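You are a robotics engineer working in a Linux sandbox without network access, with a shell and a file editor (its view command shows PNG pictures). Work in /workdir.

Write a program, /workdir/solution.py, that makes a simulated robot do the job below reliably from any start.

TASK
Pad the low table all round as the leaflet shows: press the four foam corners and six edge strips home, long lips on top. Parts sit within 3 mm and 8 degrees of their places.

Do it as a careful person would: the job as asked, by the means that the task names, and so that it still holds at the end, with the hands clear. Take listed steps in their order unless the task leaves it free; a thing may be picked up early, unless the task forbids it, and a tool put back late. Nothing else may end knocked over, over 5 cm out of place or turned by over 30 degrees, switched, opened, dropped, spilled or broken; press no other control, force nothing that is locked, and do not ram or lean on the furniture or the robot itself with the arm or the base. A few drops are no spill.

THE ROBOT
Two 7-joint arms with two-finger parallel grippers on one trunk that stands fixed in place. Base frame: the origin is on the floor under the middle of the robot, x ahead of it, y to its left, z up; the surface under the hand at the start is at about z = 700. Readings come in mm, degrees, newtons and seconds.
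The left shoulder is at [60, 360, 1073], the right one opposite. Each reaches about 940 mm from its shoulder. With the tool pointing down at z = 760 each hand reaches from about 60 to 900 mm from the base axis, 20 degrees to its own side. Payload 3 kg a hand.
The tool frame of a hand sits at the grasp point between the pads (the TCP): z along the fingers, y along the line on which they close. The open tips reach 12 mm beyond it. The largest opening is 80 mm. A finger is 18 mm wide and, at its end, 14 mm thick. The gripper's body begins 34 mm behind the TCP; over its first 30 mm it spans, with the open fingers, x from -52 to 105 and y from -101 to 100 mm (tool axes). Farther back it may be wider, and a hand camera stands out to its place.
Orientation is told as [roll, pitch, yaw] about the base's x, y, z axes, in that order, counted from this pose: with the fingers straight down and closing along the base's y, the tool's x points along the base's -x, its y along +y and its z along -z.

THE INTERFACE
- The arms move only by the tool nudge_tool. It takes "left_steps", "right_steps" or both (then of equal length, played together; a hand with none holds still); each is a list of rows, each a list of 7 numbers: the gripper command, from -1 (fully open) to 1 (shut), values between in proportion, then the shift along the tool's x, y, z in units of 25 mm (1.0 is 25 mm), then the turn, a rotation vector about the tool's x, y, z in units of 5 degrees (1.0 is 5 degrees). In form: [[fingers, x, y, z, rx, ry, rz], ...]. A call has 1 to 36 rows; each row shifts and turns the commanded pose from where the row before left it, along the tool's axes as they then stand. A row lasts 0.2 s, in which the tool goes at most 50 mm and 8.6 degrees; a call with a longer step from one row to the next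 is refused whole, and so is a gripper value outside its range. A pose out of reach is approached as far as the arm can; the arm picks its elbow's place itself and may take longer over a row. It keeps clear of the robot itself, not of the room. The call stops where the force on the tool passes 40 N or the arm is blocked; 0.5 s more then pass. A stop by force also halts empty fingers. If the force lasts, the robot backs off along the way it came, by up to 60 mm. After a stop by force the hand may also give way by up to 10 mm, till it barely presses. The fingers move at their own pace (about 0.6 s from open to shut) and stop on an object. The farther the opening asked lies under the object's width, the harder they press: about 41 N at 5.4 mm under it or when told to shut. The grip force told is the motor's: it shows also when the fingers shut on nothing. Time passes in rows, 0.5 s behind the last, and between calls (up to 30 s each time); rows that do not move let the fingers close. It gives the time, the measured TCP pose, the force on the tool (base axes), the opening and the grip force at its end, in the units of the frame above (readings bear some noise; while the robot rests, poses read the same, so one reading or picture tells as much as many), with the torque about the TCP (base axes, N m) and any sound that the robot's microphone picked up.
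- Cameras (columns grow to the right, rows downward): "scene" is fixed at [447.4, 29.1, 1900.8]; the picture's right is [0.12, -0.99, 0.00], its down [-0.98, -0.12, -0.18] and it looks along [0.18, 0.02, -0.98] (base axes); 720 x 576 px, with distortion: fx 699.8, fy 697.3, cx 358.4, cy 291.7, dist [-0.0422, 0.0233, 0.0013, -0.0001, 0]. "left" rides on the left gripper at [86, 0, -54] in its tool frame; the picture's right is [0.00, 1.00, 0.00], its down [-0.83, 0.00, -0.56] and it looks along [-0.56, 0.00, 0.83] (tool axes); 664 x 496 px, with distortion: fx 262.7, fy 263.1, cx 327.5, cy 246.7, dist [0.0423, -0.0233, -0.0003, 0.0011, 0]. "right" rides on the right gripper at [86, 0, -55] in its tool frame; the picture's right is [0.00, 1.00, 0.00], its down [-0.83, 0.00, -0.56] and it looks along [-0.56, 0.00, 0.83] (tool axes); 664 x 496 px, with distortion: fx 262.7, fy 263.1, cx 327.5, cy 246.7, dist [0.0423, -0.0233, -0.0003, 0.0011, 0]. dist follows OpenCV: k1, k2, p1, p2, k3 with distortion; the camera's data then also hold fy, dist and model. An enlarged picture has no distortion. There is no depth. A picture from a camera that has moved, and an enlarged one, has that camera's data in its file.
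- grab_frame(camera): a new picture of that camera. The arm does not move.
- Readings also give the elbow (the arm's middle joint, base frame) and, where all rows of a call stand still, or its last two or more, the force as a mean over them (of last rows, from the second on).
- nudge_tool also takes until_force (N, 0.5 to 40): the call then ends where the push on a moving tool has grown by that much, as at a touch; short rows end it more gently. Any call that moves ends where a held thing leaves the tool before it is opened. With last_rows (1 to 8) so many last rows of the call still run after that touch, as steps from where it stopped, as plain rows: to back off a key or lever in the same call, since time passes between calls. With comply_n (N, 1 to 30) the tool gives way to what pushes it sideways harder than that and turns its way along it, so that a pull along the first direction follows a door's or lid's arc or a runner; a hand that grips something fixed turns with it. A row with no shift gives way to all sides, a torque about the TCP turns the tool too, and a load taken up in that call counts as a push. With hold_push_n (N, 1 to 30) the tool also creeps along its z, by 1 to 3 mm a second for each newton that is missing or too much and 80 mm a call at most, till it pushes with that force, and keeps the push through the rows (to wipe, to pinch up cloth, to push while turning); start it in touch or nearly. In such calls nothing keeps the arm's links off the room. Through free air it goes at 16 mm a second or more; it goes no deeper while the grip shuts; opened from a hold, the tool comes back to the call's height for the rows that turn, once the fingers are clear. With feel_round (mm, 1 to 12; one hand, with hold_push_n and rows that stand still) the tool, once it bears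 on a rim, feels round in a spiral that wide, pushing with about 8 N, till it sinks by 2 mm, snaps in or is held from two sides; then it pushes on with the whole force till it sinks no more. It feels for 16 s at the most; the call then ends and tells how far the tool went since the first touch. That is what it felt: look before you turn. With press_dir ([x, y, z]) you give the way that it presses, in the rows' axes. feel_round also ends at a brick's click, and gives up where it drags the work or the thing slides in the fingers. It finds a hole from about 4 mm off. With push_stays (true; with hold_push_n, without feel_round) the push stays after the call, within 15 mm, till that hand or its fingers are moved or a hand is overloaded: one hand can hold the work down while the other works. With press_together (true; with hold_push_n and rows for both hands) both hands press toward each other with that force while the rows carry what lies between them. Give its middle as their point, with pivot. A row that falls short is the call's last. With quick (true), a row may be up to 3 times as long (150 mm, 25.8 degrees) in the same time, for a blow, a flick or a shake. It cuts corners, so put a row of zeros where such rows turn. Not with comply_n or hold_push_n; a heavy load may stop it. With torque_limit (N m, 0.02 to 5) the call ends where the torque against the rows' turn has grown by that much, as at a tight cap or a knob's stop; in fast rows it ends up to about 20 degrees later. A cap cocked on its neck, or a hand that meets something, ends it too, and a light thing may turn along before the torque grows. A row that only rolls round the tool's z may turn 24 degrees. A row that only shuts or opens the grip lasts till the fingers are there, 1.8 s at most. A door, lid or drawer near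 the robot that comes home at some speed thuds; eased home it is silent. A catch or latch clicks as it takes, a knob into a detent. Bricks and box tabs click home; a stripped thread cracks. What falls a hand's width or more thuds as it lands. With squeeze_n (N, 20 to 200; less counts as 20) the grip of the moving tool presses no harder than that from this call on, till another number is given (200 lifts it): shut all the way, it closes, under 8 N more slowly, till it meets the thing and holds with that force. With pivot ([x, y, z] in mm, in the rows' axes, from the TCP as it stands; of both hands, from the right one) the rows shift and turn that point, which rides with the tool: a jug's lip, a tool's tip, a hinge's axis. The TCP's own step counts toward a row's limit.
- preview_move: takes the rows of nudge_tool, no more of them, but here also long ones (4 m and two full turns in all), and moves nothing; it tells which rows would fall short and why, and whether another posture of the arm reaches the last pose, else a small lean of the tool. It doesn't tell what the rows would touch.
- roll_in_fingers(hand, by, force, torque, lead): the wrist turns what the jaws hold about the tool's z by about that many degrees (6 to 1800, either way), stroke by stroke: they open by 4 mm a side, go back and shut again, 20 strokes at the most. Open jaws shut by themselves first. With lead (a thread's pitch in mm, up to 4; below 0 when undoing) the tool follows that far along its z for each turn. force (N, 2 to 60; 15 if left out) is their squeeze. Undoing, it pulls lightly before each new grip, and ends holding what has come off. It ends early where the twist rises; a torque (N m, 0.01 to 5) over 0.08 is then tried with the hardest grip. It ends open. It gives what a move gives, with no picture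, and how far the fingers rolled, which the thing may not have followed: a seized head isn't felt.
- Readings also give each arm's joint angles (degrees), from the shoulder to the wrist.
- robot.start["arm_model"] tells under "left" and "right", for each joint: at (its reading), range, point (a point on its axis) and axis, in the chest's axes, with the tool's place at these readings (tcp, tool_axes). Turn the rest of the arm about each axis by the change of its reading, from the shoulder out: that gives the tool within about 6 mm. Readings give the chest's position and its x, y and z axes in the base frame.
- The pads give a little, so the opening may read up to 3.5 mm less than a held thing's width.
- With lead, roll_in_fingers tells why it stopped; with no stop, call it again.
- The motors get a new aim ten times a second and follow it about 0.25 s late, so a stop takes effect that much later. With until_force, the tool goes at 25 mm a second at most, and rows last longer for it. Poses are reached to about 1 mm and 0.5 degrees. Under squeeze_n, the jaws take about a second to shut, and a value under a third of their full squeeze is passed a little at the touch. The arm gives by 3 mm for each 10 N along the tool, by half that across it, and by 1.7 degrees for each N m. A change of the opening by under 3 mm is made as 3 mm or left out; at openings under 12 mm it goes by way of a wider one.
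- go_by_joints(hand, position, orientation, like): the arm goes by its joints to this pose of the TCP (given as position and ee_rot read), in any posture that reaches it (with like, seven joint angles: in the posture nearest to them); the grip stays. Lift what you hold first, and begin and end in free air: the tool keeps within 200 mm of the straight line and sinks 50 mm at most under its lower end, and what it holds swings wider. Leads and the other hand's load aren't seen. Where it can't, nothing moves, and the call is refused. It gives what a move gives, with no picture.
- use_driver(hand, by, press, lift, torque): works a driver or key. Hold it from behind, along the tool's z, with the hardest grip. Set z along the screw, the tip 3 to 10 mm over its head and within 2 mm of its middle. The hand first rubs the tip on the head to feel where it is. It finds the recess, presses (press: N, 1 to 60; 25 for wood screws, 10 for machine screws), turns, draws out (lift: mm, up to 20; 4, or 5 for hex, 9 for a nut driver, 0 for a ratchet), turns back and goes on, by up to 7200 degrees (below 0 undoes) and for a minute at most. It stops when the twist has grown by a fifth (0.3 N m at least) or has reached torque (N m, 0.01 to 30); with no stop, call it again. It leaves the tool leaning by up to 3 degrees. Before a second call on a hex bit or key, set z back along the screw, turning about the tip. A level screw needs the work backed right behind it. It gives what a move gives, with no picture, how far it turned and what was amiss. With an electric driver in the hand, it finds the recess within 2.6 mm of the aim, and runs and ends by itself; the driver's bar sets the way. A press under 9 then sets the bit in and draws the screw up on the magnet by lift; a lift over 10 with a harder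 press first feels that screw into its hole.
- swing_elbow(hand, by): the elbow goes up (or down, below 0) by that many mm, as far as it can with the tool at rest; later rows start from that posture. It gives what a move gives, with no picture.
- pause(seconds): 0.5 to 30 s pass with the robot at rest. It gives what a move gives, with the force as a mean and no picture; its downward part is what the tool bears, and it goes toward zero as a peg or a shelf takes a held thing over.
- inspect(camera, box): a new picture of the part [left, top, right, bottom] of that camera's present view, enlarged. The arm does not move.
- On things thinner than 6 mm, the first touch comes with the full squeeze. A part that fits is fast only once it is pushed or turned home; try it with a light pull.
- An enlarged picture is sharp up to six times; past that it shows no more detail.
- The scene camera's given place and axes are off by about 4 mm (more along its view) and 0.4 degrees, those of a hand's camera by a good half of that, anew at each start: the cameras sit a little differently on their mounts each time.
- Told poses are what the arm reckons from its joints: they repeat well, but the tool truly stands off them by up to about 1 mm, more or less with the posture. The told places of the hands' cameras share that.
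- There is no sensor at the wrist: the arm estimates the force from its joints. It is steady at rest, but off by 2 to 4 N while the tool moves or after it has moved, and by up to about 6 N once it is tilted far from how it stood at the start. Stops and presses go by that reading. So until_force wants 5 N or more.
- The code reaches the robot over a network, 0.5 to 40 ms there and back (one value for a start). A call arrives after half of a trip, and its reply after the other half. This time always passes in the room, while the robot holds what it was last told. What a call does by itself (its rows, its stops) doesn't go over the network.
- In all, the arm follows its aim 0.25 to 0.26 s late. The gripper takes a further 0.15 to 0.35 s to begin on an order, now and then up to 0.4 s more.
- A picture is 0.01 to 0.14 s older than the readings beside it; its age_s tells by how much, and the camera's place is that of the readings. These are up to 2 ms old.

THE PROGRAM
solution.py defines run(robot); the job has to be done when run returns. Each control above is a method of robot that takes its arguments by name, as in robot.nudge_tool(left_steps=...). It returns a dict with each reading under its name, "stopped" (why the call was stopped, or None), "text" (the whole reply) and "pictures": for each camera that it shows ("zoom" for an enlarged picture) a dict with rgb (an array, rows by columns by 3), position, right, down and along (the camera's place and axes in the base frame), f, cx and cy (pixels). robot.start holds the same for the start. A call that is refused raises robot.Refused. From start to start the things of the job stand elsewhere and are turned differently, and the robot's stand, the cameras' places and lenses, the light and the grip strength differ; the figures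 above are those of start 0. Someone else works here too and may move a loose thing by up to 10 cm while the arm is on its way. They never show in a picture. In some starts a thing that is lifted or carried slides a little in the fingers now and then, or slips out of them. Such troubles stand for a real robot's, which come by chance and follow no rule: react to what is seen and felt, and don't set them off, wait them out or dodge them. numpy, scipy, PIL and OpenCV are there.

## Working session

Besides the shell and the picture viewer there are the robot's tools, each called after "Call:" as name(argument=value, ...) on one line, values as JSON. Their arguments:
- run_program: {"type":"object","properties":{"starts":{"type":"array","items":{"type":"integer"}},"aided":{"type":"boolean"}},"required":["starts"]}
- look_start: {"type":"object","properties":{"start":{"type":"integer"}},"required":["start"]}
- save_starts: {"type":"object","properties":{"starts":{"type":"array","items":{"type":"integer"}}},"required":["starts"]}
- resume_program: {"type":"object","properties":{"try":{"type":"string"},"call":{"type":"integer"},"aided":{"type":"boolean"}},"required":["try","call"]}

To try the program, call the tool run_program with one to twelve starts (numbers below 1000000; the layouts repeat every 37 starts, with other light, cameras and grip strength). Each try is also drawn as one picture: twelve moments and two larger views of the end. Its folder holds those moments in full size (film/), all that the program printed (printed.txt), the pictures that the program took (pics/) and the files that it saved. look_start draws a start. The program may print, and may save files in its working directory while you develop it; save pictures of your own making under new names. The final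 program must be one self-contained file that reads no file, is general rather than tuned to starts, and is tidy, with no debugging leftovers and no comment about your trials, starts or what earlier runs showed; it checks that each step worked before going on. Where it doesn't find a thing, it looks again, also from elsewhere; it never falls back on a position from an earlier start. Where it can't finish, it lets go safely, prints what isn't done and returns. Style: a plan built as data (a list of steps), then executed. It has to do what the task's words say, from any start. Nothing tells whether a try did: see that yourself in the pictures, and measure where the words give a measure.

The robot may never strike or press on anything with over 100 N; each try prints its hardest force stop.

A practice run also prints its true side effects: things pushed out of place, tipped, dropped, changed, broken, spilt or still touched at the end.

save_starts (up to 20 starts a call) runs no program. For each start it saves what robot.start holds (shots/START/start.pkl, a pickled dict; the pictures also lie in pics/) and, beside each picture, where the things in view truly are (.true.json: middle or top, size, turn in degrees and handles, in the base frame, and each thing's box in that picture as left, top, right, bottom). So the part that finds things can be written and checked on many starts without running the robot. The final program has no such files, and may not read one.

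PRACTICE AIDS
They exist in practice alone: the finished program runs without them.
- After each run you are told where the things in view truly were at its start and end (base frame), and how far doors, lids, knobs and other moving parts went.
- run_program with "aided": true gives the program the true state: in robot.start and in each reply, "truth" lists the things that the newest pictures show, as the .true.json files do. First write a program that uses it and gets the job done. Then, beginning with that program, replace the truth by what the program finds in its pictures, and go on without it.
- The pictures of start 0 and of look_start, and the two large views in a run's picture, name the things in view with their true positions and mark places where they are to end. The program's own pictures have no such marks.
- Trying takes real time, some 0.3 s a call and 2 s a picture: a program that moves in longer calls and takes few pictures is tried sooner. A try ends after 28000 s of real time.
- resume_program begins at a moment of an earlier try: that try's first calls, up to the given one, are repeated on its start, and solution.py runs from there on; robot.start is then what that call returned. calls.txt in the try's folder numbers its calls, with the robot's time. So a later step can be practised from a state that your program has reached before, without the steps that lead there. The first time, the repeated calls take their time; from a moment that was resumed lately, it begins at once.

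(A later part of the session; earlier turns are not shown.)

```bash
cd /workdir; ls; wc -l src/*; cat mk.sh; cat ed.py; cat br.sh; cat last.sh
```

```text
base.py
body.py
br.sh
dev.py
ed.py
hook.py
last.sh
lib.py
mk.sh
off.py
pics
res.py
restore.py
runs
shots
show.sh
solution.py
src
src_025
start0
t1.py
t10.py
t11.py
t12.py
t13.py
t14.py
t15.py
t16.py
t17.py
t18.py
t19.py
t2.py
t20.py
t21.py
t22.py
t23.py
t24.py
t25.py
t3.py
t4.py
t5.py
t6.py
t7.py
t8.py
t9.py
tools.py
x1.py
x2.py
   78 src/a_geometry.py
  137 src/b_arms.py
  110 src/c_body.py
  110 src/d_things.py
  234 src/e_sight.py
   41 src/ee_search.py
   91 src/f_routes.py
  116 src/g_grips.py
  144 src/h_choices.py
   87 src/i_room.py
  378 src/j_job.py
 1526 total
#!/bin/bash
# usage: mk.sh [extra files]  -> lib.py from src, solution.py = lib + extras
cd /workdir; cat src/*.py > lib.py; cat lib.py "$@" > solution.py; python3 -c "import ast;ast.parse(open('solution.py').read())"
def sub(f,a,b,n=1):
    s=open(f).read(); assert a in s,(f,a); open(f,'w').write(s.replace(a,b,n))
def cut(f,a,b,new):
    s=open(f).read(); i=s.index(a); j=s.index(b,i) if b else len(s); open(f,'w').write(s[:i]+new+s[j:])
A,B,C,D,E,EE,F,G,H,I,J=['src/'+n+'.py' for n in 'a_geometry b_arms c_body d_things e_sight ee_search f_routes g_grips h_choices i_room j_job'.split()]
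#!/bin/bash
# brief log of a run: br.sh dir
grep -v " fit \| park \|rest_on_top\| both \|TROUBLE in [^p]\|heard: snap" $1/log.txt | sed 's/  */ /g;s/the commanded pose.*\(\[[^]]*\] \[[^]]*\] \[[^]]*\]\)$/\1/;s/the force on the tool changed by as much as was asked/touch/;s/ of the / /' | cut -c1-${W:-230}
#!/bin/bash
# prints the logs of the last run_program call
N=$(ls -d /workdir/runs/* | tail -1 | sed 's/.*\///;s/_.*//')
for d in /workdir/runs/${N}_*; do echo "== $(basename $d)"; cut -c1-${W:-260} $d/log.txt | tail -${1:-60}; done
```

```bash
cd /workdir; cat src/j_job.py
```

```text
# ---------------------------------------------------------------- the job

# Places for the left hand's camera (mirrored for the right one), with the hand's yaw and pitch.
LOOKOUTS = [((600, 350, 1220), 0, 24), ((740, 480, 1130), -80, 14), ((520, 250, 1200), -50, 40),
            ((480, 430, 1120), -30, 5)]
LIP_OVER = {"strip": 18.0, "corner": 23.0}  # how far out the long lip lies over the top, the short one not yet under it
FIRMEST_PUSH = 30.0


def lookout(hand, eye, yaw, pitch):
    side = hand.arm.side
    return shift(*np.multiply(eye, (1, side, 1))) @ turn("z", yaw * side) @ turn("y", pitch) @ FINGERS_DOWN @ shift(-86, 0, 54)


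class Job:
    def __init__(self, robot):
        self.body = Body(robot)
        self.hands = self.body.hands
        self.room = Room(self.body)
        self.seats = leaflet()
        self.filled = {}
        self.block = None
        self.home = None

    @property
    def table(self):
        return self.room.table

    @property
    def loose(self):
        return self.room.carried_by(None)

    @property
    def open_seats(self):
        return [seat for seat in self.seats if seat not in self.filled]

    # ---- getting about

    def check(self, arrived):
        if not arrived:
            raise Trouble(self.body.reading["stopped"])

    def move(self, hand, *poses, **options):
        self.check(hand.go(*poses, **options))

    def try_travel(self, hand, goal):
        """Takes the hand to the goal if there is a free way, and tells whether there was."""
        cruise = self.table.pose[2, 3] + 95 if self.table else BENCH + 400
        way = plan_route(hand, goal, cruise, self.room.things)
        if way is not None:
            self.check(self.body.play({hand: way}))
        return way is not None

    def travel(self, hand, goal):
        for in_the_way in (self.body.other(hand), hand):
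            if self.try_travel(hand, goal):
                return
            self.park(in_the_way)
        if not self.try_travel(hand, goal):
            raise Trouble(f"the {hand.name} hand has no free way")

    def park(self, hand):
        """Takes the hand out to its own side, with the elbow up."""
        side = hand.arm.side
        goal = shift(560, 500 * side, 1080) @ turn("z", -65 * side) @ FINGERS_DOWN
        if not self.try_travel(hand, goal):
            self.move(hand, raised(hand.pose, np.clip(goal[2, 3] - hand.pose[2, 3], 0, 180)))
        joints = hand.arm.reach(goal)[0][0]
        if np.abs(hand.joints - joints).max() > np.radians(25):
            self.check(hand.go_by_joints(goal, joints))

    # ---- looking round

    def look_round(self, places):
        """Takes pictures from one lookout after the other until the table and all guards are found."""
        views = []
        for place in places:
            for hand in self.hands:
                hand.asked = hand.asked if self.room.carried_by(hand) else 80
                self.travel(hand, lookout(hand, *place))
            views += [self.room.look(hand) for hand in self.hands]
            yield views

    def survey(self):
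        for views in self.look_round(LOOKOUTS):
            for view in views[-2:]:
                view.learn_cast()
            if self.room.find_table(views):
                break
        else:
            raise Trouble("the table is nowhere to be seen")
        views = views + [self.align(hand) for hand in self.hands]
        mounts = {camera: (0.3,) * 6 for camera in self.room.cameras.values()}
        fit({self.table: (10, 10, 10, 4, 4, 4), **mounts}, views, self.room.things)
        self.home = self.table.pose
        self.room.find_guards(views)
        fit({**{thing: (5, 5, 5, 1.5, 1.5, 3) for thing in [self.table, *self.loose]}, **mounts}, views, self.room.things, (4, 2))
        if any(map(self.room.missing, WANTED)):
            self.search()
        self.room.keep_off_leaflet()

    def align(self, hand):
        """Shows the camera its own open fingers against the table's top."""
        for pose in backdrop_poses(hand, self.table)[:3]:
            self.travel(hand, pose)
            view = self.room.look(hand)
            aligned = align_camera(view)
            self.park(hand)
            if aligned:
                return view
            view.camera.pose = shift()
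        raise Trouble(f"the {hand.name} camera does not see its own fingers")

    def search(self):
        """Finds the table and the loose guards anew."""
        self.room.guards = [guard for guard in self.room.guards if guard.carrier]
        for views in self.look_round(LOOKOUTS):
            if self.room.find_table(views):
                self.room.find_guards(views)
                if not any(map(self.room.missing, WANTED)):
                    return

    # ---- carrying the table

    def carry_table(self, goal, padded):
        """Lifts the table between both hands and sets it down at the goal."""
        poses = bearing_poses(self.table.pose, padded)
        outward = [unit((pose - self.table.pose)[:3, 3] * (1, 1, 0)) for pose in poses]
        for hand, pose, way in zip(self.hands, poses, outward):
            hand.asked = 70
            self.travel(hand, shift(*20 * way + 70 * UP) @ pose)
        before = self.table.pose
        if not self.room.find_table([self.room.look(hand) for hand in self.hands]) or gap(before, self.table.pose)[0] > 8:
            raise Trouble("the table is not where it was")
        for hand, pose, way in zip(self.hands, poses, outward):
            self.move(hand, shift(*20 * way) @ pose, step=8, until_force=12)
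        unloaded = [hand.force for hand in self.hands]
        try:
            self.both([shift(*-21.5 * way) for way in outward], step=3)
            if min((hand.force - free) @ way for hand, free, way in zip(self.hands, unloaded, outward)) < 4:
                raise Trouble("the hands have not met the table's edges")
            self.both([shift(z=30)] * 2, step=5)
            across = goal @ inverse(self.table.pose)
            self.both([across] * 2, step=8, pivot=self.table.pose)
            self.table.pose = goal
            outward = [across[:3, :3] @ way for way in outward]
            self.both([shift(z=-46)] * 2, step=4)
        finally:
            self.both([shift(*22 * way) for way in outward], step=3)
            self.both([shift(z=130)] * 2, step=30)
        if not self.room.find_table([self.room.look(hand) for hand in self.hands]):
            raise Trouble("the table is not where it was set down")

    def both(self, motions, step, pivot=shift()):
        """Moves both hands at once, each by its motion in the base frame."""
        count = int(np.ceil(max(gap(hand.pose, motion @ hand.pose)[0] for hand, motion in zip(self.hands, motions)) / step))
        self.check(self.body.play({
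            hand: [between(pivot, motion @ pivot, (k + 1) / count) @ inverse(pivot) @ hand.pose for k in range(count)]
            for hand, motion in zip(self.hands, motions)}))

    def bring_within_reach(self):
        goal = best_work_place(self.hands, self.open_seats, self.loose, self.table, self.room.fixtures)
        if max(gap(goal, self.table.pose)) > 1:
            self.carry_table(goal, padded=False)

    def put_table_back(self):
        if not self.open_seats and out_of_place(self.table.pose, self.home):
            yaw = wrap(heading(self.home[:, 0]) - heading(self.table.pose[:, 0]))
            self.carry_table(moved(self.table.pose, (self.home - self.table.pose)[:3, 3] * (1, 1, 0), yaw), padded=True)
            if out_of_place(self.table.pose, self.home):
                raise Trouble("the table is not back in its place")

    # ---- taking a guard

    def choose(self, seat):
        fixed = [thing for thing in self.room.things if thing not in self.loose]
        now = {pair: rate_pick(*pair, self.room.things) for pair in itertools.product(self.hands, self.loose)}
        later = {pair: rate_pick(*pair, fixed) for pair in now}
        seats = self.open_seats
        cost, *choice = share_out(self.hands, seats, self.loose, self.table, self.room.fixtures,
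                                  lambda each, *pair: (now if each is seat else later)[pair])[seats.index(seat)]
        if cost >= OUT_OF_QUESTION:
            raise Trouble(f"no {seat.kind} can be brought there")
        return choice

    def examine(self, hand, guard, grip):
        """Looks at the guard from beyond its end, where it shows how it lies; returns it as found, and the picture."""
        above = raised(guard.pose @ grip.pose, 135)
        for beyond in (70, 35, 0) if guard.kind == "strip" else ():
            pose = shift(*beyond * unit(above[:3, 0] * (1, 1, 0))) @ above
            if ease(hand, pose, self.room.things)[1][0] < 0.7:
                above = pose
                break
        self.travel(hand, above)
        view = self.room.look(hand)
        self.room.guards.remove(guard)
        found = self.room.identify(guard.kind, guard.pose, [view], 0.04)
        if not found or gap(found.pose, guard.pose)[1] > 25:
            raise Trouble(f"the {guard.kind} does not lie as it seemed to")
        return found, view

    def fetch(self, seat):
        hand, guard, grip = self.choose(seat)
        hand.asked = min(80, grip.width + 14)
        guard, view = self.examine(hand, guard, grip)
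        self.move(hand, raised(guard.pose @ grip.pose, 120), raised(guard.pose @ grip.pose, 35))
        if not self.room.refit(guard, [view, self.room.look(hand)], (8, 8, 4, 1.5, 1.5, 6)):
            self.room.guards.remove(guard)
            raise Trouble(f"the {guard.kind} is not where it was")
        goal = guard.pose @ grip.pose
        self.move(hand, raised(goal, 22), goal, step=5, until_force=10)
        hand.settle(goal)
        hand.open_to(grip.width - SQUEEZE[guard.kind])
        self.body.wait(1.5)
        guard.carrier, guard.pose, guard.width = hand, inverse(grip.pose), grip.width
        self.move(hand, raised(hand.pose, 20), step=5)
        self.move(hand, raised(hand.pose, 70))
        self.feel_grip(guard)
        return guard

    def grips(self, hand):
        for _ in range(3):
            if hand.read("gripper_force") > 0.7:
                return True
            self.body.wait(0.5)
        return False

    def feel_grip(self, guard):
        if not self.grips(guard.carrier):
            raise Trouble(f"the {guard.kind} is not in the fingers")

    def check_grip(self, guard, view):
        self.feel_grip(guard)
        self.room.refit(guard, [view], (3, 3, 3, 6, 6, 6), (20, 10, 5, 3, 2))

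    # ---- pressing it on

    def aim(self, guard, seat, out, up):
        return seat.at(self.table, out, up) @ inverse(guard.pose)

    def take_places(self, guard, seat):
        """Brings the guard over its seat, and the other hand behind the table's opposite edge."""
        worker, backer, out = guard.carrier, self.body.other(guard.carrier), OUTSIDE[seat.kind]
        work = worker.arm.reach([self.aim(guard, seat, *stop) for stop in ((0, 0), (out, 0), (out, HOVER))])[0]
        cost = rate_blocks(worker, work, seat, self.table, self.room.fixtures + self.loose).max(axis=0)
        if not np.isfinite(cost.min()):
            raise Trouble("there is no room to back the table up")
        block = seat.blocks[cost.argmin()]
        backer.asked = block.opening
        places = [(backer, block.at(self.table, 8, HOVER)), (worker, self.aim(guard, seat, out, HOVER))]
        for first, second in (places, places[::-1]):
            self.travel(*first)
            if self.try_travel(*second):
                break
            self.park(first[0])
        else:
            raise Trouble("the hands are in each other's way")
        views = [self.room.look(backer), self.room.look(worker)]
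        self.check_grip(guard, views[1])
        self.follow_table(views, 20)
        self.block = backer, block
        self.move(backer, block.at(self.table, 8, 35))
        self.move(backer, block.at(self.table, 8), block.at(self.table, 2), step=5, until_force=10)
        backer.settle(block.at(self.table))
        return views[1]

    def stop_backing(self):
        (hand, block), self.block = self.block, None
        self.move(hand, shift(*8 * self.table.pose[:3, :3] @ block.outward) @ hand.pose, step=4)
        self.move(hand, raised(hand.pose, HOVER))

    def follow_table(self, views, within):
        before = self.table.pose
        if not self.room.find_table(views) or gap(before, self.table.pose)[0] > within:
            raise Trouble("the table is not where it was")

    def line_up(self, guard, seat, view):
        """Brings the long lip over the table's top, correcting by a picture at each stop."""
        hand, out = guard.carrier, OUTSIDE[seat.kind]
        views, before = [view], self.table.pose
        for stop in ((out, 25), (out, 2.5), (out - 11, 2.5), (LIP_OVER[seat.kind], 2.5)):
            self.move(hand, self.aim(guard, seat, *stop), step=5 if stop[1] < 9 else 12, until_force=10)
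            if stop[1] < 9:
                hand.settle(self.aim(guard, seat, *stop), until_force=10)
            views.append(self.room.look(hand))
            self.check_grip(guard, views[-1])
            self.table.pose = before
            if not self.room.refit(self.table, views, (4, 4, 1.5, 0.5, 0.5, 1.5)):
                raise Trouble("the table has moved")

    def rest_on_top(self, hand, goal):
        """Lowers the long lip until it bears lightly on the table's top."""
        free, up = hand.force, self.table.pose[:3, 2]
        hand.go(goal, step=1, until_force=10)
        for _ in range(4):
            lacking = 4.0 - (hand.force - free) @ up
            if abs(lacking) < 2.2:
                break
            hand.go(shift(*-0.28 * lacking * up) @ hand.pose)
        return free

    def push_home(self, hand, goal, way, free):
        """Pushes to the goal and on until a snap is heard or the push is firm; tells whether it snapped."""
        self.body.sounds.clear()
        hand.go(shift(*((goal - hand.pose)[:3, 3] @ way - 9) * way) @ hand.pose, step=1.5, until_force=12)
        for _ in range(24):
            if self.snapped or (free - hand.force) @ way > FIRMEST_PUSH or (hand.pose - goal)[:3, 3] @ way > 10:
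                break
            hand.go(shift(*1.5 * way) @ hand.pose, step=0.8)
        return self.snapped

    @property
    def snapped(self):
        return any("snap" in sound for sound in self.body.sounds)

    def pad(self, seat):
        if seat in self.filled:
            return
        for hand in self.hands:
            if abs(np.degrees(hand.joints[2])) > 35:
                self.park(hand)
        held = [guard for hand in self.hands for guard in self.room.carried_by(hand)]
        guard = held[0] if held else self.fetch(seat)
        hand = guard.carrier
        view = self.take_places(guard, seat)
        way = seat.at(self.table)[:3, 0]
        try:
            self.line_up(guard, seat, view)
            free = self.rest_on_top(hand, self.aim(guard, seat, LIP_OVER[seat.kind], 0))
            if not self.push_home(hand, self.aim(guard, seat, 0, 0), way, free):
                raise Trouble(f"the {seat.kind} has not snapped on")
        except Trouble:
            hand.go(shift(*((self.aim(guard, seat, OUTSIDE[seat.kind], 0) - hand.pose)[:3, 3] @ way) * way) @ hand.pose, step=3)
            raise
        hand.open_to(guard.width + 12)
        guard.carrier, guard.pose = self.table, seat.pose
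        self.filled[seat] = guard
        self.move(hand, raised(hand.pose, HOVER), step=15)
        self.stop_backing()
        self.follow_table([self.room.look(hand)], 25)

    # ---- ending a step that went wrong, and the job

    def recover(self):
        if self.block:
            self.stop_backing()
        for hand in self.hands:
            if self.room.carried_by(hand) and not self.grips(hand):
                self.room.guards = [guard for guard in self.room.guards if guard.carrier is not hand]
        if self.table and any(map(self.room.missing, WANTED)):
            self.search()

    def withdraw(self):
        for hand in self.hands:
            self.park(hand)


def run(robot):
    job = Job(robot)
    plan = [("find the table and the guards", job.survey, ()),
            ("bring the table within reach", job.bring_within_reach, ()),
            *((f"press on {seat.name}", job.pad, (seat,)) for seat in job.seats),
            ("put the table back", job.put_table_back, ()),
            ("take the hands away", job.withdraw, ())]
    for number, (what, step, arguments) in enumerate(plan):
        for attempt in range(5):
            try:
                if attempt:
                    job.recover()
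                step(*arguments)
                break
            except Trouble as trouble:
                print(f"{what}: {trouble}")
        else:
            print("Not done:", "; ".join(what for what, *_ in plan[number:]))
            return
```

```bash
cd /workdir; cat src/a_geometry.py src/b_arms.py src/c_body.py src/d_things.py
```

```text
"""Pads a low table with four foam corners and six foam edge strips.

Lengths are in mm, angles in degrees, forces in N; poses are 4 x 4 matrices.
A guard's frame has its origin in the middle of its bounding box, x towards
the mouth of its slot and z towards its long lip.  The table's frame lies in
the middle of its top, x along the long sides and z up.
"""
import itertools
from dataclasses import dataclass, field

import cv2
import numpy as np
from scipy.optimize import least_squares, linear_sum_assignment
from scipy.spatial import ConvexHull
from scipy.spatial.distance import cdist
from scipy.spatial.transform import Rotation

UP = np.array([0.0, 0.0, 1.0])


# ---------------------------------------------------------------- poses

def shift(x=0.0, y=0.0, z=0.0):
    pose = np.eye(4)
    pose[:3, 3] = x, y, z
    return pose


def turn(axis, degrees):
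    if isinstance(axis, str):
        axis = np.eye(3)["xyz".index(axis)]
    pose = np.eye(4)
    pose[:3, :3] = Rotation.from_rotvec(np.radians(degrees) * unit(axis)).as_matrix()
    return pose


def twist(step):
    """The pose of a shift (mm) followed by a rotation vector (radians)."""
    pose = shift(*step[:3])
    pose[:3, :3] = Rotation.from_rotvec(step[3:6]).as_matrix()
    return pose


def untwist(pose):
    return np.r_[pose[:3, 3], Rotation.from_matrix(pose[:3, :3]).as_rotvec()]


def inverse(pose):
    back = np.eye(4)
    back[:3, :3] = pose[:3, :3].T
    back[:3, 3] = -pose[:3, :3].T @ pose[:3, 3]
    return back


def apply(pose, points):
    return np.asarray(points, float) @ pose[:3, :3].T + pose[:3, 3]


def unit(vector):
    vector = np.asarray(vector, float)
    return vector / np.maximum(np.linalg.norm(vector, axis=-1, keepdims=True), 1e-9)


def gap(a, b):
    """How far two poses lie apart, in mm and in degrees."""
    step = untwist(inverse(a) @ b)
    return np.linalg.norm(step[:3]), np.degrees(np.linalg.norm(step[3:]))


def heading(vector):
    return np.degrees(np.arctan2(vector[1], vector[0]))


def wrap(degrees):
    return (degrees + 180.0) % 360.0 - 180.0


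FINGERS_DOWN = turn("y", 180)


# ---------------------------------------------------------------- the arms and what they may hit

FINGERTIP = 12.0


def box_points(low, high, spacing):
    """Points spread over the faces of a box."""
    axes = [np.linspace(a, b, int(np.ceil((b - a) / spacing)) + 1) for a, b in zip(low, high)]
    grid = np.array(list(itertools.product(*axes)))
    return grid[(np.isclose(grid, low) | np.isclose(grid, high)).any(axis=1)]


def beads(start, end, radius):
    """Spheres (x, y, z, radius) along a line."""
    count = int(np.ceil(np.linalg.norm(np.subtract(end, start)) / (0.7 * radius))) + 1
    return np.c_[np.linspace(start, end, count), np.full(count, radius)]


def hand_shell():
    """Points on the gripper's body and on its camera, in the tool frame."""
    return np.vstack([box_points((-14, -102, -60), (14, 102, -34), 15),
                      box_points((-31, -102, -100), (31, 102, -60), 21),
                      box_points((-52, -16, -100), (-31, 16, -50), 17),
                      box_points((68, -16, -76), (105, 16, -34), 15),
                      box_points((31, -10, -115), (70, 10, -65), 20)])


def finger_shell(opening):
    """Points on both fingers, in the tool frame."""
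    half = opening / 2
    finger = np.vstack([box_points((-9, half, -6), (9, half + 14, FINGERTIP), 9),
                        box_points((-10, half + 8, -34), (10, half + 26, -20), 10)])
    return np.vstack([finger, finger * (1, -1, 1)])


HAND_SHELL = hand_shell()
HAND_BEADS = np.vstack([beads((0, -76, -67), (0, 76, -67), 40), beads((-30, 0, -75), (-30, 0, -76), 30),
                        beads((86, 0, -54), (45, 0, -100), 27), beads((0, -18, -12), (0, 18, -12), 28),
                        beads((0, 0, -125), (0, 0, -255), 52)])


class Arm:
    """Kinematics and a bead model of one arm; the methods take many postures at once."""

    def __init__(self, start, name):
        model = start["arm_model"][name]
        chest = shift(*start["chest position"])
        chest[:3, :3] = np.array(start["chest axes"]).T
        self.side = 1 if name == "left" else -1
        self.zero = np.radians(model["at"])
        self.low, self.high = np.radians(model["range"]).T
        self.points = apply(chest, model["point"])
        self.axes = unit(np.array(model["axis"]) @ chest[:3, :3].T)
        self.tool = shift(*model["tcp"])
        self.tool[:3, :3] = Rotation.from_matrix(np.array(model["tool_axes"]).T).as_matrix()
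        self.tool = chest @ self.tool
        self.links, self.beads = self.make_beads()

    def make_beads(self):
        shoulder, _, upper, elbow, wrist, _, _ = self.points
        forearm = unit(self.axes[4] * np.sign(self.axes[4] @ (wrist - elbow)))
        inward = -self.side * self.axes[5]
        flange = apply(self.tool, (0, 0, -207))
        grip = turn("z", 45 * self.side)
        handle = beads(apply(grip, (40, 0, -125)), apply(grip, (75, 0, -125)), 30)
        hand = np.vstack([HAND_BEADS, handle])
        groups = [(2, beads(shoulder, upper, 68)),
                  (3, beads(elbow - 50 * self.axes[3], elbow + 50 * self.axes[3], 66)),
                  (4, beads(wrist - 340 * forearm, wrist - 210 * forearm, 62)),
                  (4, beads(wrist - 190 * forearm + 45 * inward, wrist - 60 * forearm + 88 * inward, 40)),
                  (4, beads(wrist + 75 * inward, wrist + 10 * inward, 56)),
                  (5, beads(wrist, flange, 56)),
                  (6, np.c_[apply(self.tool, hand[:, :3]), hand[:, 3]])]
        return np.concatenate([[link] * len(group) for link, group in groups]), np.vstack([g for _, g in groups])

    def frames(self, joints):
        """How each link has moved from the model's posture."""
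        turned = np.atleast_2d(joints) - self.zero
        steps = np.zeros(turned.shape + (4, 4))
        rotations = Rotation.from_rotvec((turned[..., None] * self.axes).reshape(-1, 3)).as_matrix()
        steps[..., :3, :3] = rotations.reshape(turned.shape + (3, 3))
        steps[..., :3, 3] = self.points - np.einsum("njab,jb->nja", steps[..., :3, :3], self.points)
        steps[..., 3, 3] = 1
        for joint in range(1, 7):
            steps[:, joint] = steps[:, joint - 1] @ steps[:, joint]
        return steps

    def spheres(self, joints):
        frames = self.frames(joints)[:, self.links]
        return np.einsum("nbij,bj->nbi", frames[..., :3, :3], self.beads[:, :3]) + frames[..., :3, 3]

    def solve(self, poses, joints, rounds=25, elbow_up=1.0):
        """Postures near the given ones for these tool poses, and whether they get there."""
        poses = np.asarray(poses).reshape(-1, 4, 4)
        joints = np.array(np.broadcast_to(joints, (len(poses), 7)))
        for _ in range(rounds):
            frames = self.frames(joints)
            tools = frames[:, 6] @ self.tool
            spin = Rotation.from_matrix(poses[:, :3, :3] @ tools[:, :3, :3].transpose(0, 2, 1)).as_rotvec()
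            error = np.c_[(poses[:, :3, 3] - tools[:, :3, 3]) / 300, spin]
            axes = np.einsum("njab,jb->nja", frames[..., :3, :3], self.axes)
            points = np.einsum("njab,jb->nja", frames[..., :3, :3], self.points) + frames[..., :3, 3]
            columns = np.concatenate([np.cross(axes, tools[:, None, :3, 3] - points) / 300, axes], axis=2)
            jacobian = columns.transpose(0, 2, 1)
            back = columns @ np.linalg.inv(jacobian @ columns + 1e-3 * np.eye(6))
            pull = 0.2 * self.comfort(joints, elbow_up)
            step = pull + np.einsum("nij,nj->ni", back, error - np.einsum("nij,nj->ni", jacobian, pull))
            step /= np.maximum(1, np.abs(step).max(axis=1, keepdims=True) / 0.4)
            joints = np.clip(joints + step, self.low, self.high)
        return joints, np.linalg.norm(error, axis=1) < 0.008

    def reach(self, poses):
        """Postures for these tool poses, and how awkward each is: 0 at ease, 1 at a limit, inf out of reach."""
        poses = np.asarray(poses).reshape(-1, 4, 4)
        joints = np.tile(np.radians([0, 30, 0, 105, 0, 45, -45.0]), (len(poses), 1))
        way = poses[:, :3, 3] - self.points[0]
        joints[:, 0] = np.arctan2(way[:, 1], way[:, 0]) * self.axes[0, 2]
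        frames = self.frames(joints)[:, 6]
        spin = poses[:, :3, :3] @ (frames @ self.tool)[:, :3, :3].transpose(0, 2, 1)
        joints[:, 6] += np.einsum("ni,ni->n", Rotation.from_matrix(spin).as_rotvec(), frames[:, :3, :3] @ self.axes[6])
        joints, there = self.solve(poses, np.clip(joints, self.low, self.high))
        stretch = (80 - np.degrees(joints[:, 3])) / 42
        strain = np.maximum.reduce([stretch, (35 - self.slack(joints)) / 27, np.zeros(len(poses))]) ** 2
        return joints, np.where(there & (strain <= 1), strain, np.inf)

    def comfort(self, joints, elbow_up):
        """The way in which the arm would like its joints to go: elbow up, away from the stops."""
        margin = np.radians(15)
        pull = np.maximum(self.low + margin - joints, 0) - np.maximum(joints - self.high + margin, 0)
        pull[:, 2] -= elbow_up * joints[:, 2]
        return 2 * pull

    def slack(self, joints):
        """The least room that any joint has left, in degrees."""
        return np.degrees(np.minimum(joints - self.low, self.high - joints).min(axis=-1))


# ---------------------------------------------------------------- moving

class Trouble(Exception):
    """A step has not gone as planned."""


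def between(a, b, share):
    """The pose that lies this share of the straight way from a to b."""
    return a @ twist(share * untwist(inverse(a) @ b))


def divide(poses, step, degrees):
    """The way through the poses, after the first one, cut into short pieces."""
    way = []
    for a, b in zip(poses, poses[1:]):
        length, angle = gap(a, b)
        count = int(max(1, np.ceil(length / step), np.ceil(angle / degrees)))
        way += [between(a, b, (k + 1) / count) for k in range(count)]
    return way


def raised(pose, by):
    return shift(z=by) @ pose


class Body:
    """The robot's controls and its newest readings."""

    def __init__(self, robot):
        self.robot = robot
        self.reading = robot.start
        self.sounds = []
        self.hands = [Hand(self, "left"), Hand(self, "right")]

    def call(self, control, **arguments):
        try:
            self.reading = {**self.reading, **getattr(self.robot, control)(**arguments)}
        except self.robot.Refused as refusal:
            raise Trouble(f"{control} was refused: {refusal}") from refusal
        self.sounds += [line for line in self.reading["text"].splitlines() if line.startswith("heard")]
        return self.reading

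    def play(self, ways, **options):
        """Takes the hands along equally long ways; tells whether they got to the end."""
        rows = {f"{hand.name}_steps": hand.rows(way) for hand, way in ways.items()}
        for first in range(0, max(map(len, rows.values())), 36):
            piece = {name: steps[first:first + 36] for name, steps in rows.items()}
            if self.call("nudge_tool", **piece, **options)["stopped"]:
                return False
        return True

    def wait(self, seconds):
        self.call("pause", seconds=seconds)

    def other(self, hand):
        return self.hands[hand is self.hands[0]]


class Hand:
    def __init__(self, body, name):
        self.body, self.name = body, name
        self.arm = Arm(body.reading, name)
        self.asked = float(np.clip(self.opening, 0, 80))

    def read(self, what):
        return np.array(self.body.reading[f"{self.name}_{what}"], float)

    @property
    def pose(self):
        pose = shift(*self.read("position"))
        pose[:3, :3] = Rotation.from_euler("xyz", self.read("ee_rot"), degrees=True).as_matrix()
        return pose @ FINGERS_DOWN

    @property
    def joints(self):
        return np.radians(self.read("joint angles"))

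    @property
    def force(self):
        return self.read("ft_force")

    @property
    def opening(self):
        return float(self.read("opening"))

    def rows(self, way):
        steps = [untwist(inverse(a) @ b) for a, b in zip([self.pose] + way, way)]
        return [[1 - self.asked / 40, *map(float, s[:3] / 25), *map(float, np.degrees(s[3:]) / 5)] for s in steps]

    def go(self, *poses, step=30, degrees=8, **options):
        return self.body.play({self: divide([self.pose, *poses], step, degrees)}, **options)

    def settle(self, pose, within=0.4, **options):
        """Takes out the last millimetre that the arm's joints leave."""
        for _ in range(4):
            length, angle = gap(self.pose, pose)
            if length < within and angle < 0.4:
                break
            self.go(between(self.pose, pose, 0.8), **options)

    def go_by_joints(self, pose, joints):
        angles = Rotation.from_matrix((pose @ inverse(FINGERS_DOWN))[:3, :3]).as_euler("xyz", degrees=True)
        return not self.body.call("go_by_joints", hand=self.name, position=pose[:3, 3].tolist(),
                                  orientation=angles.tolist(), like=np.degrees(joints).tolist())["stopped"]

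    def open_to(self, width):
        self.asked = float(np.clip(width, 0, 80))
        self.body.play({self: [self.pose]}, squeeze_n=20)


# ---------------------------------------------------------------- the things of the job

class Solid:
    """A union of convex pieces, each given by its corners."""

    def __init__(self, *pieces):
        hulls = [ConvexHull(piece) for piece in pieces]
        planes = [np.unique(hull.equations.round(4), axis=0) for hull in hulls]
        self.planes = np.array([np.resize(each, (max(map(len, planes)), 4)) for each in planes], np.float32)
        self.points = np.vstack([hull.points[hull.vertices] for hull in hulls])
        self.low, self.high = self.points.min(axis=0), self.points.max(axis=0)
        edges = [(hull.points[np.delete(hull.simplices[a], k)], hull.equations[[a, b]])
                 for hull in hulls for (a, k), b in np.ndenumerate(hull.neighbors)
                 if a < b and hull.equations[a, :3] @ hull.equations[b, :3] < 0.99999]
        self.edges, self.sides = map(np.array, zip(*edges))

    def hit(self, eye, rays):
        """How far along each ray the solid begins, and its normal there."""
        depth, normals = np.full(len(rays), np.inf), np.zeros((len(rays), 3))
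        with np.errstate(divide="ignore", invalid="ignore"):
            ends = np.stack([(self.low - eye) / rays, (self.high - eye) / rays])
            near = np.flatnonzero(np.maximum(ends.min(axis=0).max(axis=1), 0) < ends.max(axis=0).min(axis=1))
            slopes = np.tensordot(rays[near].astype(np.float32), self.planes[..., :3], (1, 2))
            crossings = -(self.planes @ np.append(eye, 1).astype(np.float32)) / slopes
        entries = np.where(slopes < 0, crossings, -np.inf)
        inside = entries.max(axis=2)
        inside[(inside > np.where(slopes > 0, crossings, np.inf).min(axis=2)) | (inside < 0)] = np.inf
        piece, each = inside.argmin(axis=1), np.arange(len(near))
        depth[near] = inside[each, piece]
        normals[near] = self.planes[piece, entries[each, piece].argmax(axis=1), :3]
        return depth, normals

    def distance(self, points):
        """About how far each point lies outside."""
        far = np.linalg.norm(np.maximum(np.maximum(self.low - points, points - self.high), 0), axis=-1)
        near = far < 15
        inside = np.tensordot(points[near], self.planes[..., :3], (1, 2)) + self.planes[..., 3]
        far[near] = np.maximum(inside.max(axis=2).min(axis=1), np.where(far[near] > 0, far[near], -np.inf))
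        return far

    def outline(self, eye):
        """The edges on the pieces' outlines as seen from the eye, and the way out of the piece at each."""
        facing = self.sides @ np.append(eye, 1) > 0
        chosen = facing[:, 0] != facing[:, 1]
        return self.edges[chosen], self.sides[chosen, :, :3].sum(axis=1)


# The section of the foam as three convex pieces; the first number grows towards the mouth.
SECTION = [[(-16.5, 5.9), (-14.3, 9.9), (-12.0, 12.8), (-9.8, 14.5), (-7.0, 15.9), (-3.7, 16.8), (0.3, 17.2),
            (4.2, 17.0), (8.5, 16.4), (12.4, 15.1), (16.5, 12.3), (17.2, 10.2), (15.9, 8.1), (13.8, 6.5), (8.6, 5.9)],
           [(-16.5, 5.9), (-17.2, 0.0), (-16.7, -5.9), (-6.5, -5.9), (-6.5, 5.9)],
           [(-16.7, -5.9), (-16.0, -9.6), (-14.2, -13.5), (-12.5, -16.1), (-10.4, -17.2), (2.1, -17.2), (3.6, -16.1),
            (5.0, -14.1), (5.7, -11.1), (5.0, -8.8), (3.3, -7.0), (1.0, -5.9)]]
FOAM = 34.4
STRIP_LENGTH, LEG_LENGTH = 139.0, 66.0
CORNER_TIP = -37.7
TOP_SIZE, TOP_ROUNDING = np.array([391.0, 250.5, 11.6]), 13.0
TABLE_HEIGHT = 146.0


def corner_piece(section, leg):
    """One convex piece of one leg, from its end face round to the mitre."""
    bend, points = 10.9, []
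    for u, z in section:
        inset = u + FOAM / 2
        points.append((LEG_LENGTH, inset, z))
        if inset >= bend:
            points.append((inset, inset, z))
        else:
            points += [(bend - (bend - inset) * np.sin(a), bend - (bend - inset) * np.cos(a), z)
                       for a in np.radians([0, 22.5, 45])]
    return apply(shift(CORNER_TIP) @ turn("z", 45), np.array(points) * (1, -1, 1)) * (1, leg, 1)


def table_top():
    arc = np.radians(np.linspace(0, 90, 5))
    quarter = TOP_SIZE[:2] / 2 - TOP_ROUNDING + TOP_ROUNDING * np.c_[np.cos(arc), np.sin(arc)]
    quarter = np.c_[quarter, np.full(5, TOP_SIZE[2] / 2)]
    return Solid(np.vstack([quarter * signs for signs in itertools.product((1, -1), repeat=3)]))


SOLIDS = {"strip": Solid(*[[(u, y * STRIP_LENGTH / 2, z) for u, z in piece for y in (1, -1)] for piece in SECTION]),
          "corner": Solid(*[corner_piece(piece, leg) for piece in SECTION for leg in (1, -1)]),
          "table": table_top(),
          "legs": Solid(box_points((-150, -85, TOP_SIZE[2] / 2 - TABLE_HEIGHT), (150, 85, 0), 300)),
          "leaflet": Solid([(x, y, z) for x, z in ((0, 0), (300, 0), (170, 260)) for y in (-220, 220)]),
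          "floor": Solid(box_points((300, -2000, -100), (2000, 2000, 0), 4000))}


@dataclass(eq=False)
class Thing:
    """Something with a pose, which counts from what carries it: a hand, the table or the room."""
    kind: str
    pose: np.ndarray
    carrier: object = None
    width: float = 1.0  # between the fingers, before they squash it

    @property
    def colour(self):
        return {"table": "yellow", "strip": "pink", "corner": "pink"}.get(self.kind)

    @property
    def solid(self):
        return SOLIDS[self.kind]

    @property
    def place(self):
        return self.pose if self.carrier is None else self.carrier.pose @ self.pose
```

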